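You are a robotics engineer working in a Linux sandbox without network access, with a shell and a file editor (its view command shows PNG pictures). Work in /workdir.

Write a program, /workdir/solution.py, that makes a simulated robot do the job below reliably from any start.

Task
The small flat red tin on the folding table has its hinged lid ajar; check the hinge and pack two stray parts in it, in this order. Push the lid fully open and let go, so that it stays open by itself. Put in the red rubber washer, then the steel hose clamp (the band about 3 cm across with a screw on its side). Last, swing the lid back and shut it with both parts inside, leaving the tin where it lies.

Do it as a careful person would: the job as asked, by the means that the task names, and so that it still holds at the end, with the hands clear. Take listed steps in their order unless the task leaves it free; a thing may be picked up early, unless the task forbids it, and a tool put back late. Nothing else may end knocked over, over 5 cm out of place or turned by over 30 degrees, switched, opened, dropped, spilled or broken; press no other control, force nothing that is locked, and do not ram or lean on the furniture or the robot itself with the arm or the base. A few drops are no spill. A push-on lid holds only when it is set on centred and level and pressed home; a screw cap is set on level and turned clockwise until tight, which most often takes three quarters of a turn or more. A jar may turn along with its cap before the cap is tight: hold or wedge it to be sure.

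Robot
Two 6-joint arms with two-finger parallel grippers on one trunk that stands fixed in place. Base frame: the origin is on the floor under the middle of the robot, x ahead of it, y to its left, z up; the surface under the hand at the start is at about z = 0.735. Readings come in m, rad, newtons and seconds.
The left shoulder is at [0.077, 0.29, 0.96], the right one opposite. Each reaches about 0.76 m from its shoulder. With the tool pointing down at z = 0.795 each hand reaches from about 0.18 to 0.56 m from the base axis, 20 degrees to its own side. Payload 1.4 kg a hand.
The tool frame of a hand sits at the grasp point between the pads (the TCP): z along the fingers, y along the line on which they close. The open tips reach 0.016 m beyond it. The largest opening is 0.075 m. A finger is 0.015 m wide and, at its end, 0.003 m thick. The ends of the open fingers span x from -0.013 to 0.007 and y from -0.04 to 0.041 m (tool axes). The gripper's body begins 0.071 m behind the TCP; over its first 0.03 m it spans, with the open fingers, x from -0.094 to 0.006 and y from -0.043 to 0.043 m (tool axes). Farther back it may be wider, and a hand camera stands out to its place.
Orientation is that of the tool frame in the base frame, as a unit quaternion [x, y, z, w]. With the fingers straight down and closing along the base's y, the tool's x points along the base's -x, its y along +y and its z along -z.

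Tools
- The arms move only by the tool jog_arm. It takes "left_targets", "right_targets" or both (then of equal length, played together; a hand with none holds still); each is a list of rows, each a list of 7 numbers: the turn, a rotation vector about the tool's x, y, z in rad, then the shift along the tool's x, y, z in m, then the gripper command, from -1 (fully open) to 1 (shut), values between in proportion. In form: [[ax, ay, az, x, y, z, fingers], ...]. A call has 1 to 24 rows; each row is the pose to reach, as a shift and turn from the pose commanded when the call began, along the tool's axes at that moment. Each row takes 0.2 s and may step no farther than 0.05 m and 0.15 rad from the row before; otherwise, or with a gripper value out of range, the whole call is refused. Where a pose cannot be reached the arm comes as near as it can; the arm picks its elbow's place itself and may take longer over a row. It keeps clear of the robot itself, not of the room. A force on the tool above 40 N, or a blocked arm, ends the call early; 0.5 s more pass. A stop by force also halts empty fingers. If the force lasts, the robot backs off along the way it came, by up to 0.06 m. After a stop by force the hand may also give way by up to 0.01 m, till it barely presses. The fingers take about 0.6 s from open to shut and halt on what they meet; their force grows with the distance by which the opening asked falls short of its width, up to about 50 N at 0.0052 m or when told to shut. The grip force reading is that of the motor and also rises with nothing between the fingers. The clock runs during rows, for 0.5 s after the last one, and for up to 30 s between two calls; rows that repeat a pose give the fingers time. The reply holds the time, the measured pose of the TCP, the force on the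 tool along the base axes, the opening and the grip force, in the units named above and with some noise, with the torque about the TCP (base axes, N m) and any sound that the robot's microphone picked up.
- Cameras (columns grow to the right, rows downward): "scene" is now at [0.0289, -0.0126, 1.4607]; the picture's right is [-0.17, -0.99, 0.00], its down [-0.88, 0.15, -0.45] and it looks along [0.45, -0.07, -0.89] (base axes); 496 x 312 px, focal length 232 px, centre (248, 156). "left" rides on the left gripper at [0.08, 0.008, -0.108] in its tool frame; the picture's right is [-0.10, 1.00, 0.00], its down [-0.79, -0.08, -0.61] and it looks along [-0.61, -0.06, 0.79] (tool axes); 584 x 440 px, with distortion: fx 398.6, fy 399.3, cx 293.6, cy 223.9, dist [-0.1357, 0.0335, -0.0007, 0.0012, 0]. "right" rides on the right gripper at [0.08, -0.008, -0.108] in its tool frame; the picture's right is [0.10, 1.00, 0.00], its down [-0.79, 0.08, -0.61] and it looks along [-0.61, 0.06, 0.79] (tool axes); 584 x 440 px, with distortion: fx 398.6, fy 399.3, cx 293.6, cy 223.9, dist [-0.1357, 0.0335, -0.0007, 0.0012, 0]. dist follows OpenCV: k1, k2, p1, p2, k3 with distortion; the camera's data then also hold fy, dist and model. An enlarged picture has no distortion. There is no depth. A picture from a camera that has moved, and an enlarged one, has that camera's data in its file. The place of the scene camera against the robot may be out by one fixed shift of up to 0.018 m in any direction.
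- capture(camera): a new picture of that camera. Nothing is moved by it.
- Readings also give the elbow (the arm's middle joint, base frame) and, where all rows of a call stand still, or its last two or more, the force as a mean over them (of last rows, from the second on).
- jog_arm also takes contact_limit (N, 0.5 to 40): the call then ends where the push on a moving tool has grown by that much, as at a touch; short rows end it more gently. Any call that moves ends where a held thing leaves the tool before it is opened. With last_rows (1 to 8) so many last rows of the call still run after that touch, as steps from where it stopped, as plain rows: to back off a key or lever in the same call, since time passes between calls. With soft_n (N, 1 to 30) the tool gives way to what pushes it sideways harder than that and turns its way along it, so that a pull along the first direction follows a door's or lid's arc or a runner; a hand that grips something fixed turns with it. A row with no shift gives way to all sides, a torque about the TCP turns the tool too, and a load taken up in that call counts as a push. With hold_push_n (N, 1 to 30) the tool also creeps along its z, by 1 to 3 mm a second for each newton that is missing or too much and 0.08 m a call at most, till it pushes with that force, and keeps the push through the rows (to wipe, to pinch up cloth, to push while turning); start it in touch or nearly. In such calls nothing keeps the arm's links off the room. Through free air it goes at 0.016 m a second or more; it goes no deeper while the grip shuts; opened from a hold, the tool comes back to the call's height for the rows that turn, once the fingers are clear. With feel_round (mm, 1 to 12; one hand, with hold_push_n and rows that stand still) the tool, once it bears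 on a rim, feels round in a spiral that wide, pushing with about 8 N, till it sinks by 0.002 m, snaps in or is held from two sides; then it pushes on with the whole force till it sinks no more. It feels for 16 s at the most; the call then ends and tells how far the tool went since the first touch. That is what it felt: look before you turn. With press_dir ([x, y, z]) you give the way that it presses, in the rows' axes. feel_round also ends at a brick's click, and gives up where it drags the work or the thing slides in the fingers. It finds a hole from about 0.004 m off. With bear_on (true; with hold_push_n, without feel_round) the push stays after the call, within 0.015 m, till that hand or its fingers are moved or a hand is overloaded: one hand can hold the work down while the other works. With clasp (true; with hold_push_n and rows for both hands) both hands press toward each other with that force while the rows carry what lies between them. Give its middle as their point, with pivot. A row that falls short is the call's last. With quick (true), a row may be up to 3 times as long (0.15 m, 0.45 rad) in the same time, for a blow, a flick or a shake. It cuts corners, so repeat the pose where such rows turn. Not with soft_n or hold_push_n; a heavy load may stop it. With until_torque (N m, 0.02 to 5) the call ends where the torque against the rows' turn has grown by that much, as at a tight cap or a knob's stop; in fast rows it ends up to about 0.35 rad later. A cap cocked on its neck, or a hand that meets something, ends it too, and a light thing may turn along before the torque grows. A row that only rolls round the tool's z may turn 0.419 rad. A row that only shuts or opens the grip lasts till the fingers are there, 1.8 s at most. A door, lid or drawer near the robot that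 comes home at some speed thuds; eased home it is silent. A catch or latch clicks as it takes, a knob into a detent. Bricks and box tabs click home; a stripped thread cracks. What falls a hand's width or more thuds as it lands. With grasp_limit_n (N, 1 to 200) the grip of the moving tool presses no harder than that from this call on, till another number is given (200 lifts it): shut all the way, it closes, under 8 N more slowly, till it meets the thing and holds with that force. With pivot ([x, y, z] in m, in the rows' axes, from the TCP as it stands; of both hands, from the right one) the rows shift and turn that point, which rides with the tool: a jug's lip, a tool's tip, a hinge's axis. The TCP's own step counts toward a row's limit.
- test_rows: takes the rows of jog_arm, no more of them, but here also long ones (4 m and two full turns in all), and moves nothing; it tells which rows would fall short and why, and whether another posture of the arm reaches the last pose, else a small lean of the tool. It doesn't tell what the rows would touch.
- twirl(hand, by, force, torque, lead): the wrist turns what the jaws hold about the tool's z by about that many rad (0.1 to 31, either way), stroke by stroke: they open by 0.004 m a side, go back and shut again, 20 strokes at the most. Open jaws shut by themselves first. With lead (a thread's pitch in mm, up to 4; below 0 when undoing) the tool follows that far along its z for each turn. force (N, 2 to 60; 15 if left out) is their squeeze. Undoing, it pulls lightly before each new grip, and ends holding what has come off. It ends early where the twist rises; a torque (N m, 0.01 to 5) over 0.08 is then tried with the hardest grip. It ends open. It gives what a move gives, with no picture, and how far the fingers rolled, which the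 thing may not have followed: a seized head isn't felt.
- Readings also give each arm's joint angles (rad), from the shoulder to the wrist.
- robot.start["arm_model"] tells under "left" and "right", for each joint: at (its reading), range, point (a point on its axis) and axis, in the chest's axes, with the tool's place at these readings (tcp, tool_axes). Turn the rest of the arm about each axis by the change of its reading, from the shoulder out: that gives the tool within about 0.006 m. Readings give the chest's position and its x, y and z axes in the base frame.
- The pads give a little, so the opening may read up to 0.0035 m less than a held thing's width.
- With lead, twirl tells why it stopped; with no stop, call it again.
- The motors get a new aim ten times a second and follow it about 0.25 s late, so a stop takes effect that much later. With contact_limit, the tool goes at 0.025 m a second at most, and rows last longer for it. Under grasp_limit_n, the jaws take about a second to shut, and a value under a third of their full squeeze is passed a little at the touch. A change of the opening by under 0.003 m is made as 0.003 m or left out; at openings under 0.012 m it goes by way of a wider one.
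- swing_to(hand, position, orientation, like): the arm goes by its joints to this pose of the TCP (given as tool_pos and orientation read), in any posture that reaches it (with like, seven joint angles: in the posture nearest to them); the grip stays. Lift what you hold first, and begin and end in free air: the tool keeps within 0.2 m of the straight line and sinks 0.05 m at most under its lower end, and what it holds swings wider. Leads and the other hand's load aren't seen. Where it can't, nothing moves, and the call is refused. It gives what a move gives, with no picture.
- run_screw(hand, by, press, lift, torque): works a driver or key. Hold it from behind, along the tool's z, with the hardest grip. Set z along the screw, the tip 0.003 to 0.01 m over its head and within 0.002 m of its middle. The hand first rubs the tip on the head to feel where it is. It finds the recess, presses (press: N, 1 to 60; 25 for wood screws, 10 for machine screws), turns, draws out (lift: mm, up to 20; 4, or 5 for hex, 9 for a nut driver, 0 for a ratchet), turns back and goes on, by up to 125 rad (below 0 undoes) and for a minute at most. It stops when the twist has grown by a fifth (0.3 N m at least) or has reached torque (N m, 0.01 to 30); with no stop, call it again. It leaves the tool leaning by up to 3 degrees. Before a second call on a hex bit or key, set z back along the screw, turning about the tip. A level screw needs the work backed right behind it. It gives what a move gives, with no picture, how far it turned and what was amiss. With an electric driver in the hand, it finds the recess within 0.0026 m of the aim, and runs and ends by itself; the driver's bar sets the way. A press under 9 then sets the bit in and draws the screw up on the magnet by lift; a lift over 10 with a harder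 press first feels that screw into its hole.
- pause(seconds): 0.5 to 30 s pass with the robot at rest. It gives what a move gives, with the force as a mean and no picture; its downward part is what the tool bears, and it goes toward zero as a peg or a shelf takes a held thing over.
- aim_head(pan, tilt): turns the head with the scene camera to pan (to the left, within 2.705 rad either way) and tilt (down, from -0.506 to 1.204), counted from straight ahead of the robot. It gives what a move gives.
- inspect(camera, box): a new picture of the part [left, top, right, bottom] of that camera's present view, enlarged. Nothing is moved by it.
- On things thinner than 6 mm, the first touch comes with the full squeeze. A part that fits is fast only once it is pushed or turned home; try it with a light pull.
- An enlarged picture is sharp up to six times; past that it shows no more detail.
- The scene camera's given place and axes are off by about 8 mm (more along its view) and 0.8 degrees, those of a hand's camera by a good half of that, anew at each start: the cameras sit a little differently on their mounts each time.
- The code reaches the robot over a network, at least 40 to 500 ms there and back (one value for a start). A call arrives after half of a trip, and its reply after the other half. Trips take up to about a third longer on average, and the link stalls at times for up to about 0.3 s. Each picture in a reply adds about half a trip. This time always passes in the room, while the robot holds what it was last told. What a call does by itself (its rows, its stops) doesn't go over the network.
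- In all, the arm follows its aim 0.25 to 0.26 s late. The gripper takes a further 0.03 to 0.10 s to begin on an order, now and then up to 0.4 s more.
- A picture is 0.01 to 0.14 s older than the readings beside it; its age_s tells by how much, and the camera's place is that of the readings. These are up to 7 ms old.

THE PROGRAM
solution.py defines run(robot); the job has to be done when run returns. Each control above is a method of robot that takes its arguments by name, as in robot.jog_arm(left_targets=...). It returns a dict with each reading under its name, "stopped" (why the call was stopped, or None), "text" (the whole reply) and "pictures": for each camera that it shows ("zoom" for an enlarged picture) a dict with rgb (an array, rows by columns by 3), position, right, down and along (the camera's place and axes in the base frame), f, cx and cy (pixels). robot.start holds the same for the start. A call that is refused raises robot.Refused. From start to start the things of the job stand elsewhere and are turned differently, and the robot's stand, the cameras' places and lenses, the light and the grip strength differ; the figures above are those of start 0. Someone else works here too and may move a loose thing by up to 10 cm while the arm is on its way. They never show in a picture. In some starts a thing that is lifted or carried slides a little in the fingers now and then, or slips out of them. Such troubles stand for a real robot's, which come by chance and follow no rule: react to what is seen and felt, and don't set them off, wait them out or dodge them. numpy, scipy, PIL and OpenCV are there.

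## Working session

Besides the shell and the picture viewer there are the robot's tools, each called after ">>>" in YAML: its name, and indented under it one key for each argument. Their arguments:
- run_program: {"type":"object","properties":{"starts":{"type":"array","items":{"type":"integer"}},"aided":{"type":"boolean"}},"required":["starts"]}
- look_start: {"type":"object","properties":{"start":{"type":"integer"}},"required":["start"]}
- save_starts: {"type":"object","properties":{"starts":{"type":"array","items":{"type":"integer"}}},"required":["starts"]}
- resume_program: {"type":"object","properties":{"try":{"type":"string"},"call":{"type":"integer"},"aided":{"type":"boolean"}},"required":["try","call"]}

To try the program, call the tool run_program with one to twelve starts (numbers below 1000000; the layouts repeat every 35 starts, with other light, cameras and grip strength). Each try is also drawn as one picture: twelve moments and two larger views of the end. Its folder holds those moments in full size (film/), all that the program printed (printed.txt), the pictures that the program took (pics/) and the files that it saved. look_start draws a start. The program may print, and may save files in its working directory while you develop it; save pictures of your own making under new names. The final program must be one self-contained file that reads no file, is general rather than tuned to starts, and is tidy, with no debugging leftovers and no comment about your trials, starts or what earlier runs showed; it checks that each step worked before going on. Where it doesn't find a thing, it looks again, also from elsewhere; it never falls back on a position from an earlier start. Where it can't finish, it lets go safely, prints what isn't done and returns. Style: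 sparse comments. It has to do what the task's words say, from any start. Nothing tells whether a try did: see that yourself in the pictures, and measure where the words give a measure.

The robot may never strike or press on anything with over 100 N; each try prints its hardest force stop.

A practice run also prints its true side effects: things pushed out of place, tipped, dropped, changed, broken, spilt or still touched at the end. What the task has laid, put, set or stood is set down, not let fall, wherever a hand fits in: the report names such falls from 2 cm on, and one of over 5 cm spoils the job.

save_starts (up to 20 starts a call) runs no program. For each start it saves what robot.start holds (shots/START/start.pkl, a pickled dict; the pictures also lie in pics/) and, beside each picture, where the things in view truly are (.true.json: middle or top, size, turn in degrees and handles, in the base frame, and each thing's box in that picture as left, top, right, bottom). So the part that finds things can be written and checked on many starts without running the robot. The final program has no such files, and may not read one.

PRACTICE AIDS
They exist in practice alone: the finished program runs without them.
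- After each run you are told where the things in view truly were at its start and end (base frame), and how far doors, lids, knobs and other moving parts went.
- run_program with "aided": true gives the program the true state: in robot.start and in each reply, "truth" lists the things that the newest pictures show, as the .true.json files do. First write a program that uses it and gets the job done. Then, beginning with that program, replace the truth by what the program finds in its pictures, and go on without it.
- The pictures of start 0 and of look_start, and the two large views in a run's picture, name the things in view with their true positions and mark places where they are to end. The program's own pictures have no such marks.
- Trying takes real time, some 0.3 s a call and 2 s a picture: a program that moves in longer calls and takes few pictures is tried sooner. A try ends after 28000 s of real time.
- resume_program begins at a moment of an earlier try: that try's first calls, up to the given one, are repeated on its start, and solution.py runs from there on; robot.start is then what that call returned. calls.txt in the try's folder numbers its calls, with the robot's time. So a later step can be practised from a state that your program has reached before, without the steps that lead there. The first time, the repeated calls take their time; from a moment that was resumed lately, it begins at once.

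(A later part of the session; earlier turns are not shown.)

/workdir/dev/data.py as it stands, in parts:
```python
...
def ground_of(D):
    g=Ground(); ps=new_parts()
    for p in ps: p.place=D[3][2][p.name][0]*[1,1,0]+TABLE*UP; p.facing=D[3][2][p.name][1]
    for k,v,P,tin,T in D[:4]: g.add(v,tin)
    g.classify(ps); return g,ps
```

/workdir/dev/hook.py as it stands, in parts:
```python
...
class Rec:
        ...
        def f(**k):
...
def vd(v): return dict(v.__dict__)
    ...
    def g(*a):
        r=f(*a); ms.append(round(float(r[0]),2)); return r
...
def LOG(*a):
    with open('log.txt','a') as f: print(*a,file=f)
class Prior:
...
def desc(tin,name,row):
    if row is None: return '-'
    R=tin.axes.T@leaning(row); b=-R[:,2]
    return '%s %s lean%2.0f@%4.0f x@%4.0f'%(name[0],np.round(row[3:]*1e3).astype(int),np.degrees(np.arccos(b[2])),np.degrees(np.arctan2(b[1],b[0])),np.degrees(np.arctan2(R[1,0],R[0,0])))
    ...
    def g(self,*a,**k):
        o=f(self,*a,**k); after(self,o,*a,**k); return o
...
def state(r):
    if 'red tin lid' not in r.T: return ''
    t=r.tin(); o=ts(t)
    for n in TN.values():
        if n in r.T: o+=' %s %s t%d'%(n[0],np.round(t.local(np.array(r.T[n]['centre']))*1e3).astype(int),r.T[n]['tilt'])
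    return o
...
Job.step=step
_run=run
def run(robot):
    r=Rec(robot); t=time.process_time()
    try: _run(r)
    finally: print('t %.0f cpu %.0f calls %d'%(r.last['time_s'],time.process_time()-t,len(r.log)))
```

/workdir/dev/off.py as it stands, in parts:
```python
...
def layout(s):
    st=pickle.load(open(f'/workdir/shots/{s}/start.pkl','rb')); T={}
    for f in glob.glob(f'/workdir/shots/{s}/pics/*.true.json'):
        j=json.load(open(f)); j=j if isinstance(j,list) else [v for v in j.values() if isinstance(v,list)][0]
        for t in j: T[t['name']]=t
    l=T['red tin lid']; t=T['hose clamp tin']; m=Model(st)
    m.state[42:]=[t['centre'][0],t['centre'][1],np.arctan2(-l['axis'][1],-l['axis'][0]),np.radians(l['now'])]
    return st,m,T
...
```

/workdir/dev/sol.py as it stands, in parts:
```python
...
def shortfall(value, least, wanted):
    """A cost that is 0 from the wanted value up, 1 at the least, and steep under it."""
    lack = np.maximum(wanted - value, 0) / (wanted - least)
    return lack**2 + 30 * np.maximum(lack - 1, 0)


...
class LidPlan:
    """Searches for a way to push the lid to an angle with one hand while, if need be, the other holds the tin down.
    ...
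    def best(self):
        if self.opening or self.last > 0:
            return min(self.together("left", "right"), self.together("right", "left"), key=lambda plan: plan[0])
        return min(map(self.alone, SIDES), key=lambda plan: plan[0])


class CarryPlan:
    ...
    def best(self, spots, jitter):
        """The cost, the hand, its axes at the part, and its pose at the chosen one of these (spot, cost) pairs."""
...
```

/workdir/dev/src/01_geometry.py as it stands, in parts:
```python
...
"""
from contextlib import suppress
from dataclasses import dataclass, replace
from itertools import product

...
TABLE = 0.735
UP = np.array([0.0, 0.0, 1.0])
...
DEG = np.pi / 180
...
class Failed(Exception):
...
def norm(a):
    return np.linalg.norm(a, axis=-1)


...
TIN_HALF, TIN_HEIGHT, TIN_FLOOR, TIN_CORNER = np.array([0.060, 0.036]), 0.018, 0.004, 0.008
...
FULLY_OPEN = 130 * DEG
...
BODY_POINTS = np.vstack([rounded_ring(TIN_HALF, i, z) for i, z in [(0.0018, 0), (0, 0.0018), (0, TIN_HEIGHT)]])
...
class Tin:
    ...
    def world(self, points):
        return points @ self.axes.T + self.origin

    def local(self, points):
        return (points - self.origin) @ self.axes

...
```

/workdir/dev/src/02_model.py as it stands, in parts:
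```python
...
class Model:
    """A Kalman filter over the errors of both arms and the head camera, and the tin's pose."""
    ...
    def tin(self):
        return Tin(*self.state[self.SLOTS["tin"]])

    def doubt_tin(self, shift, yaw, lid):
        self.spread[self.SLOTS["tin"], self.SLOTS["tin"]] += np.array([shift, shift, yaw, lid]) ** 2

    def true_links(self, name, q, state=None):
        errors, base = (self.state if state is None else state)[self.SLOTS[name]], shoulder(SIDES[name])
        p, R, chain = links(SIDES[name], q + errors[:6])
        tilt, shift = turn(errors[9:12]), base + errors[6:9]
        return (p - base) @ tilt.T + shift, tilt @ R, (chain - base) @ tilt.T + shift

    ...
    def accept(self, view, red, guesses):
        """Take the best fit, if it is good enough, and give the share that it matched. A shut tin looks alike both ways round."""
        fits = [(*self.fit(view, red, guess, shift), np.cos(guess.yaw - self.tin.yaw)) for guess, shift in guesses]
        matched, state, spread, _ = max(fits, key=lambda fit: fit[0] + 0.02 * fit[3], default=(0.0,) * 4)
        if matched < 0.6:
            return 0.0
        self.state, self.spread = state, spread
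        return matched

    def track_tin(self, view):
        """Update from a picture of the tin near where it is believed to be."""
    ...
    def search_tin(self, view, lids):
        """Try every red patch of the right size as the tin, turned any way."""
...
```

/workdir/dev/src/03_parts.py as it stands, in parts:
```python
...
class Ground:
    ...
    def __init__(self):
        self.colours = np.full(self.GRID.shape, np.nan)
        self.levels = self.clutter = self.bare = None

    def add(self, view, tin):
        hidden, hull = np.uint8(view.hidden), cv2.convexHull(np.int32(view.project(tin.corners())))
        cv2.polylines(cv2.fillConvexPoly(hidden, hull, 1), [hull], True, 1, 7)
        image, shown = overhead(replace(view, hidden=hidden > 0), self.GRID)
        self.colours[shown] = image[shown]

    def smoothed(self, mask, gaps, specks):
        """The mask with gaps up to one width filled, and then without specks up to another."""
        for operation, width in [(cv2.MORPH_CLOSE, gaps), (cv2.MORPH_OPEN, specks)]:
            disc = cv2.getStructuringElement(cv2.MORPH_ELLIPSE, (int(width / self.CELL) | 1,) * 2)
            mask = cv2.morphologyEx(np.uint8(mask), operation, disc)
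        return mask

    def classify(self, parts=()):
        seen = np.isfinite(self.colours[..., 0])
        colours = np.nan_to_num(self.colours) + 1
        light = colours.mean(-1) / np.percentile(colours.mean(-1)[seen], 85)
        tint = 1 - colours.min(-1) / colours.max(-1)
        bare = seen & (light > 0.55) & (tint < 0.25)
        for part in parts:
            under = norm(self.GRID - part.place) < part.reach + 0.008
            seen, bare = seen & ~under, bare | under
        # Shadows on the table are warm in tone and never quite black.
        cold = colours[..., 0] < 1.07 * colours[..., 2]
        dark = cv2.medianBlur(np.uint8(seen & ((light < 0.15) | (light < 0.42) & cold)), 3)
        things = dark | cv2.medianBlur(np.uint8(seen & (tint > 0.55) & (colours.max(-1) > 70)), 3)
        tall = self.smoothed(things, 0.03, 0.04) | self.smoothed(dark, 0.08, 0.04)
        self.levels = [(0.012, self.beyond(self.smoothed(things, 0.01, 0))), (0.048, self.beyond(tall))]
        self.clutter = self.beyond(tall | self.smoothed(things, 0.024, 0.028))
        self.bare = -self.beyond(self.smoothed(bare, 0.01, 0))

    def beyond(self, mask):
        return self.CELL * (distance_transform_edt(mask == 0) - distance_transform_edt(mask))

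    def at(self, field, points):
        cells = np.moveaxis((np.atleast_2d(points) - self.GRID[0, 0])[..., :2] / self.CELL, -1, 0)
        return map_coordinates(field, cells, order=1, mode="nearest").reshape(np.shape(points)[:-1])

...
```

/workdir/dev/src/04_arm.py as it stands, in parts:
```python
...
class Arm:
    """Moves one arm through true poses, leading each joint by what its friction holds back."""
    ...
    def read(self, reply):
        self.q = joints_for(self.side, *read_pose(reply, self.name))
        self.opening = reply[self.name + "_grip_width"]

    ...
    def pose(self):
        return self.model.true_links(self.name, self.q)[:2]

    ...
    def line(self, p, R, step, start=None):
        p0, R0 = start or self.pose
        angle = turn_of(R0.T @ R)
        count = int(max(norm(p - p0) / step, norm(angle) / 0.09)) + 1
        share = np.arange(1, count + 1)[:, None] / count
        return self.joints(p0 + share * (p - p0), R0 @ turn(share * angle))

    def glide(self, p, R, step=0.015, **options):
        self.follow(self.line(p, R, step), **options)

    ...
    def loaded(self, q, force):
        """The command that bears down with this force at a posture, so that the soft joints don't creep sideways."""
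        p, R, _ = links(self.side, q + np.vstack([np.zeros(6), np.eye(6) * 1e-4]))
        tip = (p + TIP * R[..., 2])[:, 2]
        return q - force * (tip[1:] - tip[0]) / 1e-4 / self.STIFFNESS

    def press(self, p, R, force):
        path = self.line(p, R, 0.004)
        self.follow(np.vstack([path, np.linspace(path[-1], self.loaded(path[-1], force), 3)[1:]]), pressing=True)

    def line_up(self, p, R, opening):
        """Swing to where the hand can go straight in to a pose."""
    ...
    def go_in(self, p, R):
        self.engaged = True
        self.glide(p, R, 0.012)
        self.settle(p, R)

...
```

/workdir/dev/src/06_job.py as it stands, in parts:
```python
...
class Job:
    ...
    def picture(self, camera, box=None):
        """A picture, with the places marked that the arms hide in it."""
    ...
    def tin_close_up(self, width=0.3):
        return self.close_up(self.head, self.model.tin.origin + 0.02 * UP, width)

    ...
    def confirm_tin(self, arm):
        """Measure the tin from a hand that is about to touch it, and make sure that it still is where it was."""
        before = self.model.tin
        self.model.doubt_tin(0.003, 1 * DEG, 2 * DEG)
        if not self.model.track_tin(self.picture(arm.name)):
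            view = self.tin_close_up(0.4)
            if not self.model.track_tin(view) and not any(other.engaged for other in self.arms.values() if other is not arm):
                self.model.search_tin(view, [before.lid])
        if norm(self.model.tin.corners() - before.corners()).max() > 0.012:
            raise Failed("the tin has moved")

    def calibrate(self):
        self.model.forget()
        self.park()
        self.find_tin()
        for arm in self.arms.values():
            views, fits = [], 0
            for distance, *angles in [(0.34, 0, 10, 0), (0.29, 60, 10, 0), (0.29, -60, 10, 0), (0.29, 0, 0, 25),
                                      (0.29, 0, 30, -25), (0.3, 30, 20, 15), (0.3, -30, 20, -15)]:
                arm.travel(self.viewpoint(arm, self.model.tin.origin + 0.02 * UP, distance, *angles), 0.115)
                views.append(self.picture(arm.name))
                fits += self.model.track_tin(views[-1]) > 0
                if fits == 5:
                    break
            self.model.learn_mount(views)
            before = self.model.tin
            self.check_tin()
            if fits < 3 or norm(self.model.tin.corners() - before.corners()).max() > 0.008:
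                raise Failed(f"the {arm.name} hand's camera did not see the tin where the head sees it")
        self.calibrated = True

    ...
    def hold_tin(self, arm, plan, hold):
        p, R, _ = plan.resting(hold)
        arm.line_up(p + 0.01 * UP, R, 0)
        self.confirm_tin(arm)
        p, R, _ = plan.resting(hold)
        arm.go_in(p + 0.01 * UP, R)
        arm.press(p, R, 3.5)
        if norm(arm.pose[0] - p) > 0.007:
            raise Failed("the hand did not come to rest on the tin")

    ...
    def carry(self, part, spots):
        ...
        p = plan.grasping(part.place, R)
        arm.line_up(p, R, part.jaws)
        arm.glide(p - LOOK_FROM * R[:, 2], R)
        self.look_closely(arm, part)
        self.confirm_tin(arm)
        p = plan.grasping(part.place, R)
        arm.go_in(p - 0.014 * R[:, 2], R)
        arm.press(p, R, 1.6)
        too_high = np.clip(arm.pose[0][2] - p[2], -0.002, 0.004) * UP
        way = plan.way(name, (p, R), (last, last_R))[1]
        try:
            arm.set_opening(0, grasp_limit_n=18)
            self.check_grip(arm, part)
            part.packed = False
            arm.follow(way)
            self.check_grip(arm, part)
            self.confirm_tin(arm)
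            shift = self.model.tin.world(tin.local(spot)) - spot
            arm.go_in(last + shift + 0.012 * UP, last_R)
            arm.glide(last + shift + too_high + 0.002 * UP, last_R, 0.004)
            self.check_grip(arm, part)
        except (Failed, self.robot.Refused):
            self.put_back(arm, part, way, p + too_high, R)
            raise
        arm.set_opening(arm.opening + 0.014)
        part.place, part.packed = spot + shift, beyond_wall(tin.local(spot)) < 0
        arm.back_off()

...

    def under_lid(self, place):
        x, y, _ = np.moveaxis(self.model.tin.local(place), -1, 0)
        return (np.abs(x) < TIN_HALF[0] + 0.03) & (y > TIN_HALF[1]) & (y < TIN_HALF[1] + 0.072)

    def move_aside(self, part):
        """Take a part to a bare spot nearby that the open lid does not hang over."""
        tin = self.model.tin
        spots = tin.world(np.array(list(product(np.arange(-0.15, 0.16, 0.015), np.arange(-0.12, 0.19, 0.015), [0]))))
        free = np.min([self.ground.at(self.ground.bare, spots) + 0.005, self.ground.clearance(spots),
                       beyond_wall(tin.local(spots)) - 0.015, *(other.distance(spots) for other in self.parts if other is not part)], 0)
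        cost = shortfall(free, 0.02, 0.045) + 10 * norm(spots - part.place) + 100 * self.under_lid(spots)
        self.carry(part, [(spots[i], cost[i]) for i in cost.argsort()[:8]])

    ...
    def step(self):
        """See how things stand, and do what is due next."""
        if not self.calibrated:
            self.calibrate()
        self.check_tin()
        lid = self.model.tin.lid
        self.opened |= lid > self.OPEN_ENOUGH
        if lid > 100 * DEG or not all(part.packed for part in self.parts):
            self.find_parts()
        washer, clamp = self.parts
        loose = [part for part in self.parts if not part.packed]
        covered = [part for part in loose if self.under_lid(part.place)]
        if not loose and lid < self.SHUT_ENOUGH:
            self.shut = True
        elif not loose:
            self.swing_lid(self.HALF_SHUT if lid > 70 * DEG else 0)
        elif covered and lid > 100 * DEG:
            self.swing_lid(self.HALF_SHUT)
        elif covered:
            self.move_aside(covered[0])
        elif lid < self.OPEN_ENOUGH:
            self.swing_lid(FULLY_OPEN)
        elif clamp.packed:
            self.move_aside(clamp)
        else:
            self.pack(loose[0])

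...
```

View /workdir/dev/v.png

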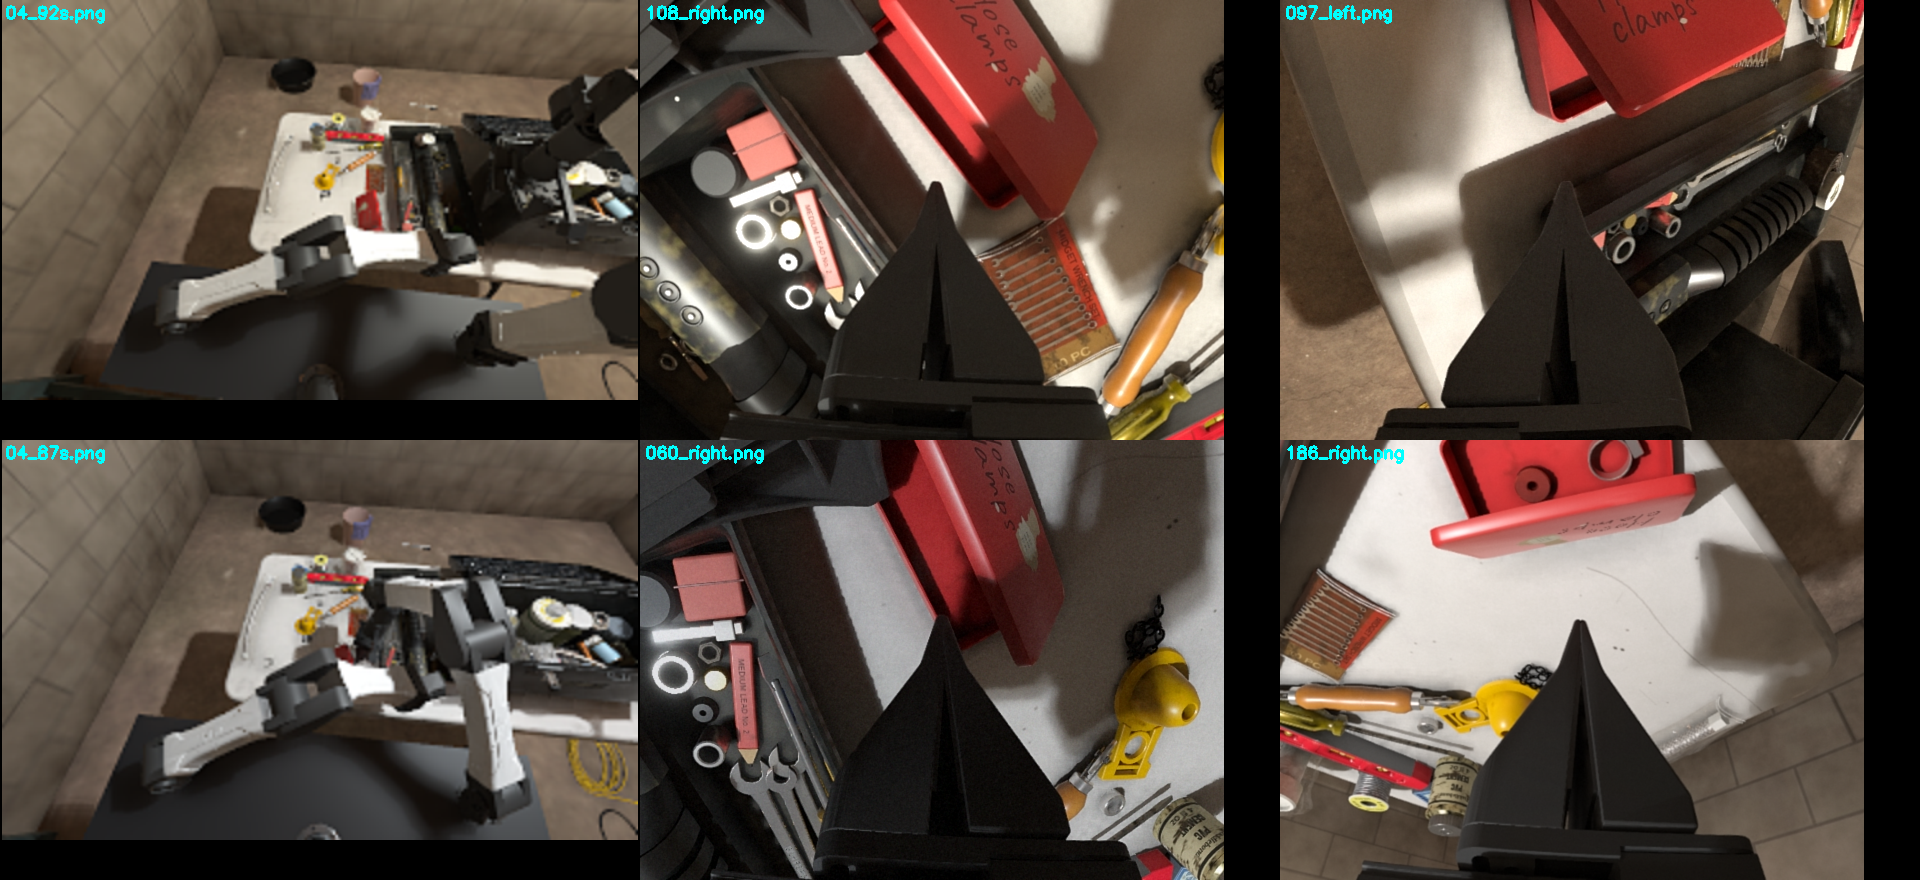

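```bash
cd /workdir/dev && python - <<'E'
p='src/03_parts.py'; s=open(p).read()
s=s.replace("self.levels = self.clutter = self.bare = None","self.eye = self.levels = self.clutter = self.bare = None")
s=s.replace("        self.colours[shown] = image[shown]\n","        self.colours[shown], self.eye = image[shown], view.position\n")
s=s.replace('''        tall = self.smoothed(things, 0.03, 0.04) | self.smoothed(dark, 0.08, 0.04)
        self.levels = [(0.012, self.beyond(self.smoothed(things, 0.01, 0))), (0.048, self.beyond(tall))]
        self.clutter = self.beyond(tall | self.smoothed(things, 0.024, 0.028))
''','''        wide, boxes = self.beyond(self.smoothed(things, 0.03, 0.04)), self.beyond(self.smoothed(dark, 0.08, 0.04))
        # A box's rim stands nearer to the camera than its picture falls on the table.
        rims = self.at(boxes, self.eye + (self.GRID - self.eye) / (1 - 0.05 / (self.eye[2] - TABLE))) - 0.005
        self.levels = [(0.012, self.beyond(self.smoothed(things, 0.01, 0))), (0.05, np.min([wide, boxes, rims], 0))]
        self.clutter = np.min([wide, boxes, self.beyond(self.smoothed(things, 0.024, 0.028))], 0)
''')
open(p,'w').write(s)

p='src/02_model.py'; s=open(p).read()
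s=s.replace('''        self.state, self.spread = state, spread
        return matched
''','''        self.state, self.spread = np.r_[state[:-1], np.clip(state[-1], 0, FULLY_OPEN)], spread
        return matched
''')
open(p,'w').write(s)

p='src/04_arm.py'; s=open(p).read()
s=s.replace('''        path = self.line(p, R, 0.004)
        self.follow(np.vstack([path, np.linspace(path[-1], self.loaded(path[-1], force), 3)[1:]]), pressing=True)
''','''        path = self.line(p, R, 0.004)
        load = np.linspace(path[-1], self.loaded(path[-1], force), int(2 * force) + 1)[1:]
        self.follow(np.vstack([path, load]), pressing=True)
''')
open(p,'w').write(s)

p='src/06_job.py'; s=open(p).read()
a=s.index("        before = self.model.tin\n        self.model.doubt_tin(0.003"); b=s.index("    def calibrate(")
s=s[:a]+'''        before, model = self.model.tin, self.model
        model.doubt_tin(0.003, 1 * DEG, 1 * DEG)
        if not model.track_tin(self.picture(arm.name)):
            view = self.tin_close_up(0.4)
            if not model.track_tin(view) and not any(other.engaged for other in self.arms.values() if other is not arm):
                model = deepcopy(model)
                if model.search_tin(view, [before.lid]) < 0.75:
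                    return
        if norm(model.tin.world(BODY_POINTS) - before.world(BODY_POINTS)).max() > 0.012:
            raise Failed("the tin has moved")

'''+s[b:]
s=s.replace('''        arm.go_in(p + 0.01 * UP, R)
        arm.press(p, R, 3.5)
''','''        arm.go_in(p + 0.01 * UP, R)
        arm.glide(p + 0.005 * UP, R, 0.003)
        arm.press(p, R, 4.5)
''')
s=s.replace("np.clip(arm.pose[0][2] - p[2], -0.002, 0.004) * UP","np.clip(arm.pose[0][2] - p[2], 0, 0.004) * UP")
s=s.replace("last + shift + too_high + 0.002 * UP","last + shift + too_high + 0.003 * UP").replace("arm.opening + 0.014","arm.opening + 0.012")
a=s.index("    def under_lid("); b=s.index("    def move_aside(")
s=s[:a]+'''    def beside_lid(self, place):
        """How far a place lies outside the patch where the open lid would keep a hand from it."""
        x, y, _ = np.moveaxis(self.model.tin.local(place), -1, 0)
        return np.maximum(np.abs(x) - TIN_HALF[0] - 0.03, np.abs(y - TIN_HALF[1] - 0.036) - 0.036)

'''+s[b:]
s=s.replace("        cost = shortfall(free, 0.02, 0.045) + 10 * norm(spots - part.place) + 100 * self.under_lid(spots)\n","        cost = shortfall(free, 0.02, 0.045) + shortfall(self.beside_lid(spots), 0.01, 0.04) + 10 * norm(spots - part.place)\n")
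s=s.replace("if self.under_lid(part.place)]","if self.beside_lid(part.place) < 0]")
open(p,'w').write(s)
p='src/01_geometry.py'; s=open(p).read()
s=s.replace("from contextlib import suppress\n","from contextlib import suppress\nfrom copy import deepcopy\n")
open(p,'w').write(s)

p='hook.py'; s=open(p).read()
s=s.replace("_run=run\n",'''MOVES=[]; FITS=[]
_follow=Arm.follow
def follow(s,path,pressing=False,**k):
    q0,c0=s.q.copy(),s.command.copy()
    try: _follow(s,path,pressing,**k)
    finally:
        o=s.robot.last; MOVES.append(dict(call=len(s.robot.log)-1,name=s.name,q0=q0,c0=c0,path=np.array(path),q=s.q.copy(),c=s.command.copy(),pressing=pressing,F=o[s.name+'_force'],T=o[s.name+'_torque'],who=[f.name for f in traceback.extract_stack()[-6:-1]]))
Arm.follow=follow
_settle=Arm.settle
def settle(s,p,R,*a):
    n=len(MOVES)
    try: _settle(s,p,R,*a)
    finally:
        if len(MOVES)-n>=3: LOG('  settle',s.name,MOVES[n-1]['call'],[np.round((s.model.true_links(s.name,m['q'])[0]-p)*1e3,1).tolist() for m in MOVES[n-1:]])
Arm.settle=settle
_acc2=Model.accept
def _accept2(self,view,red,guesses):
    FITS.append((vd(view),self.state.copy(),self.spread.astype(np.float32),self.mounts,[(g.__dict__,sh) for g,sh in guesses],dict(REC[0].T) if REC else None)); return _acc2(self,view,red,guesses)
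Model.accept=_accept2
REC=[]
_run=run
''')
s=s.replace("    r=Rec(robot); t=time.process_time()\n","    r=Rec(robot); t=time.process_time(); REC.append(r)\n")
s=s.replace("    finally: print('t %.0f","    finally: pickle.dump(MOVES,open('moves.pkl','wb')); pickle.dump(FITS,open('fits.pkl','wb')); print('t %.0f")
open(p,'w').write(s)
E
python build.py hook.py && cat > t3.py <<'E'
from data import *
for run in sys.argv[1:]:
    D=load(run); g,ps=ground_of(D); st,m,T=layout(int(run.split('start')[1])); tin=D[0][3]; m.state[42:]=[tin.x,tin.y,tin.yaw,tin.lid]; o=run
    for first,last in [(45,130),(130,55)]:
        m.state[45]=first*DEG; c,pn,pu,hn,h=LidPlan(m,g,[],last*DEG,np.random.default_rng(0)).best()
        o+=' | c%.1f P %s H %s'%(c,desc(m.tin,pn,pu),desc(m.tin,hn,h))
    print(o,flush=True)
E
export OMP_NUM_THREADS=1; (python t3.py 014_start2 014_start4 017_start7 > o1.txt 2>&1 & python t3.py 017_start0 017_start13 017_start17 017_start20 > o2.txt 2>&1; wait); cat o1.txt o2.txt
```

```text
014_start2 | c2.8 P r [-6 68] lean29@ -63 x@-177 H l [-59 -28] lean40@ 148 x@  52 | c1.5 P l [-28  17] lean40@  65 x@-105 H r [-58 -17] lean34@-146 x@ -62
014_start4 | c1.9 P r [ -5 241] lean39@   2 x@  60 H l [-52 -32] lean41@-162 x@ -74 | c0.1 P r [-4  0] lean41@  60 x@ -21 H l [-16 -13] lean44@-119 x@ 165
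017_start7 | c1.9 P r [ -2 234] lean36@   0 x@  50 H l [-49 -31] lean40@-155 x@ -65 | c0.1 P r [ 3 20] lean41@  51 x@ -52 H l [ -7 -17] lean42@-130 x@ 159
017_start0 | c3.1 P r [-13   0] lean42@ -83 x@-177 H l [-53 -33] lean54@ 166 x@  71 | c1.2 P l [-26   0] lean40@  88 x@ -96 H r [-41 -33] lean42@-151 x@ -61
017_start13 | c2.4 P r [ 0 56] lean19@ -64 x@ 146 H l [-49 -34] lean32@ 176 x@  77 | c0.5 P l [-14   0] lean40@  87 x@-140 H r [-35 -19] lean32@-122 x@ 169
017_start17 | c2.3 P r [-7  0] lean19@ -82 x@ 141 H l [-55 -30] lean41@ 169 x@  77 | c0.6 P l [ 2 21] lean40@  73 x@-118 H r [-15 -19] lean34@-132 x@ 165
017_start20 | c2.1 P r [10 17] lean37@   8 x@ 113 H l [-38 -33] lean35@-117 x@ -32 | c0.6 P r [ 8 24] lean43@  71 x@  -7 H l [ 20 -14] lean41@ -68 x@  10
```

```bash
cd /workdir; ls; ls dev dev/src; wc -l dev/src/*.py; cat dev/build.py dev/hook.py dev/lg.sh
```

```text
dev
pics
runs
shots
solution.py
start0
dev:
a1.py
a10.py
a11.py
a12.py
a13.py
a14.py
a15.py
a2.py
a3.py
a4.py
a5.py
a6.py
a7.py
a8.py
a9.py
base.py
build.py
c1.py
c2.py
c3.py
coll.pkl
d1.pkl
d1.py
data.py
f1.py
f2.py
f3.py
g1.py
g2.py
grid.py
hook.py
kin.py
lg.sh
lib0.py
m0.png
m1.png
m2.png
mont.py
mont2.py
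o1.txt
o2.txt
obs.pkl
off.py
sol.py
src
src_v1
src_v2
t1.py
t2.py
t3.py
t4.py
t5.py
t6.py
t7.py
t8.py
t9.py
tab.py
tinfit.py
v.png
v1.py
v2.py
v3.py
v4.py
x_aided.py
x_lid.py
x_q.py
x_shape.py
x_survey.py

dev/src:
01_geometry.py
02_model.py
03_parts.py
04_arm.py
05_plan.py
06_job.py
  229 dev/src/01_geometry.py
  286 dev/src/02_model.py
  126 dev/src/03_parts.py
  129 dev/src/04_arm.py
  223 dev/src/05_plan.py
  328 dev/src/06_job.py
 1321 total
import glob,sys
src='\n\n'.join(open(f).read() for f in sorted(glob.glob('/workdir/dev/src/*.py')))
open('/workdir/dev/sol.py','w').write(src)
if len(sys.argv)>1:
    extra=''.join('\n\n'+open('/workdir/dev/'+a).read() for a in sys.argv[1:] if a!='final')
    open('/workdir/solution.py','w').write(src+extra)
import pickle, time, traceback
class Rec:
    def __init__(s, robot):
        s._r=robot; s.start=robot.start; s.Refused=robot.Refused; s.log=[('start',{},dict(robot.start))]; s.T={}; s.last=robot.start; s._t(robot.start)
    def _t(s,o):
        for t in o.get('truth') or []: s.T[t['name']]=t
    def __getattr__(s,n):
        def f(**k):
            o=getattr(s._r,n)(**k); s.log.append((n,k,{a:b for a,b in o.items() if a!='pictures'})); s._t(o)
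            for line in (o.get('text') or '').split('\n'):
                if 'short by' in line or 'sound' in line or 'heard' in line: LOG('  !! call',len(s.log)-1,line[:200])
            if o.get('stopped'): LOG('  !! stopped',len(s.log)-1,o['stopped'])
            if 'red tin lid' in s.T and 'hose clamp tin' in s.T:
                c=s.tin(); c0=s.__dict__.get('c0',c); d=np.array([(c.x-c0.x)*1e3,(c.y-c0.y)*1e3,(np.degrees(c.yaw-c0.yaw)+180)%360-180])
                if np.abs(d).max()>1.6: LOG('  >> tin moved',np.round(d,1),'call',len(s.log)-1,[f.name for f in traceback.extract_stack()[-6:-1]])
                s.c0=c
            if 'time_s' in o and 'left_tool_pos' in o: s.last=o
            return o
        return f
    def note(s,n,**k): s.log.append((n,k,{}))
    def tin(s):
        l=s.T['red tin lid']; t=s.T['hose clamp tin']
        return Tin(t['centre'][0],t['centre'][1],np.arctan2(-l['axis'][1],-l['axis'][0]),np.radians(l['now']))
    def save(s): pickle.dump(s.log,open('rec.pkl','wb'))
def ts(t): return '(%.4f %.4f yaw %.1f lid %.1f)'%(t.x,t.y,(np.degrees(t.yaw)+180)%360-180,np.degrees(t.lid))
def vd(v): return dict(v.__dict__)
_acc=Model.accept
def _accept(self,view,red,guesses):
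    ms=[]; f=self.fit
    def g(*a):
        r=f(*a); ms.append(round(float(r[0]),2)); return r
    self.fit=g; ok=_acc(self,view,red,guesses); del self.fit
    LOG('   fit',view.camera,ms,ts(self.tin)); return ok
Model.accept=_accept
def LOG(*a):
    with open('log.txt','a') as f: print(*a,file=f)
class Prior:
    def __init__(s,tin): s.tin=tin; s.edge=tin.corners()[:60,1].min()-0.006
    def clearance(s,P):
        d=P[...,1]-s.edge; z=P[...,2]-TABLE-0.046
        return np.hypot(np.maximum(d,0),np.maximum(z,0))+np.minimum(np.maximum(d,z),0)
def desc(tin,name,row):
    if row is None: return '-'
    R=tin.axes.T@leaning(row); b=-R[:,2]
    return '%s %s lean%2.0f@%4.0f x@%4.0f'%(name[0],np.round(row[3:]*1e3).astype(int),np.degrees(np.arccos(b[2])),np.degrees(np.arctan2(b[1],b[0])),np.degrees(np.arctan2(R[1,0],R[0,0])))
TN={'washer':'new washer','hose clamp':'hose clamp'}
def wrap(cls,name,after):
    f=getattr(cls,name)
    def g(self,*a,**k):
        o=f(self,*a,**k); after(self,o,*a,**k); return o
    setattr(cls,name,g)
wrap(LidPlan,'best',lambda s,o: LOG('lidplan %.0f->%.0f c%.1f P %s H %s'%(s.first/DEG,s.last/DEG,o[0],desc(s.model.tin,o[1],o[2]),desc(s.model.tin,o[3],o[4]))))
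wrap(CarryPlan,'best',lambda s,o,*a: LOG('carry',s.part.name,'c%.1f'%o[0],o[1],'z',np.round(o[2][:,2],2),'y',np.round(o[2][:,1],2),np.round(o[3][1][:,1],2),'to',np.round(s.model.tin.local(o[4])*1e3)))
def state(r):
    if 'red tin lid' not in r.T: return ''
    t=r.tin(); o=ts(t)
    for n in TN.values():
        if n in r.T: o+=' %s %s t%d'%(n[0],np.round(t.local(np.array(r.T[n]['centre']))*1e3).astype(int),r.T[n]['tilt'])
    return o
wrap(Arm,'press',lambda s,o,p,R,f: LOG('  press',s.name,f,np.round((s.pose[0]-p)*1e3,1),state(s.robot)))
wrap(Arm,'set_opening',lambda s,o,*a,**k: LOG('  grip',s.name,a,o[s.name+'_grip_width'],o[s.name+'_gripper_force']))

OUT=[]
def keep(J,kind,v): OUT.append((kind,vd(v),dict(J.robot.T),J.model.state.copy()))
_sight=sightings; LAST=[]
def sightings(view,part,middle,half):
    o=_sight(view,part,middle,half)
    if half<0.1: LOG('  close look',part.name,[(round(a,2),np.round((b-middle)[:2]*1e3,1).tolist()) for a,b,c in o[:2]])
    return o
_merit=Job.merit
def merit(s,part,score,place):
    m=_merit(s,part,score,place); LAST.append((part.name,round(float(m),2),round(float(score),2),tuple(np.round(s.model.tin.local(place)[:2]*1e3).astype(int).tolist()))); return m
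Job.merit=merit
def _found(s,o):
    for p in s.parts:
        L=sorted({l for l in LAST if l[0]==p.name},key=lambda l:-l[1]); me=s.model.tin.local(p.place)[:2]*1e3
        LOG('  found',p.name,'packed' if p.packed else '',[l[1:] for l in L if norm(np.array(l[3])-me)<12][:1],'rival',[l[1:] for l in L if norm(np.array(l[3])-me)>=12][:2])
    LAST.clear()
wrap(Job,'find_parts',_found)
wrap(Job,'check_tin',lambda s,o: LOG('check t=%.0f call %d'%(s.robot.last['time_s'],len(s.robot.log)-1),ts(s.model.tin),'TRUE',state(s.robot)))
_step=Job.step
def step(s):
    try: _step(s)
    except Exception as e:
        LOG('FAILED',len(s.robot.log)-1,repr(e),[(f.name,f.lineno) for f in traceback.extract_tb(e.__traceback__)[1:]],state(s.robot)); raise
Job.step=step
MOVES=[]; FITS=[]
_follow=Arm.follow
def follow(s,path,pressing=False,**k):
    q0,c0=s.q.copy(),s.command.copy()
    try: _follow(s,path,pressing,**k)
    finally:
        o=s.robot.last; MOVES.append(dict(call=len(s.robot.log)-1,name=s.name,q0=q0,c0=c0,path=np.array(path),q=s.q.copy(),c=s.command.copy(),pressing=pressing,F=o[s.name+'_force'],T=o[s.name+'_torque'],who=[f.name for f in traceback.extract_stack()[-6:-1]]))
Arm.follow=follow
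_settle=Arm.settle
def settle(s,p,R,*a):
    n=len(MOVES)
    try: _settle(s,p,R,*a)
    finally:
        if len(MOVES)-n>=3: LOG('  settle',s.name,MOVES[n-1]['call'],[np.round((s.model.true_links(s.name,m['q'])[0]-p)*1e3,1).tolist() for m in MOVES[n-1:]])
Arm.settle=settle
_acc2=Model.accept
def _accept2(self,view,red,guesses):
    FITS.append((vd(view),self.state.copy(),self.spread.astype(np.float32),self.mounts,[(g.__dict__,sh) for g,sh in guesses],dict(REC[0].T) if REC else None)); return _acc2(self,view,red,guesses)
Model.accept=_accept2
REC=[]
_run=run
def run(robot):
    r=Rec(robot); t=time.process_time(); REC.append(r)
    try: _run(r)
    finally: pickle.dump(MOVES,open('moves.pkl','wb')); pickle.dump(FITS,open('fits.pkl','wb')); print('t %.0f cpu %.0f calls %d'%(r.last['time_s'],time.process_time()-t,len(r.log)))
#!/bin/bash
# brief log
for r in "$@"; do echo "== $r"; grep -v -e '^  grip' -e '^  found' -e '^   fit' /workdir/runs/$r/log.txt | sed -e "s/\[('step.*)\] (/(/" -e 's/np.float[0-9]*//g' | grep -e FAILED -e '>>' -e '!!' -e lidplan -e '^carry' ${EXTRA:+-e "$EXTRA"} | cut -c1-190; done
```

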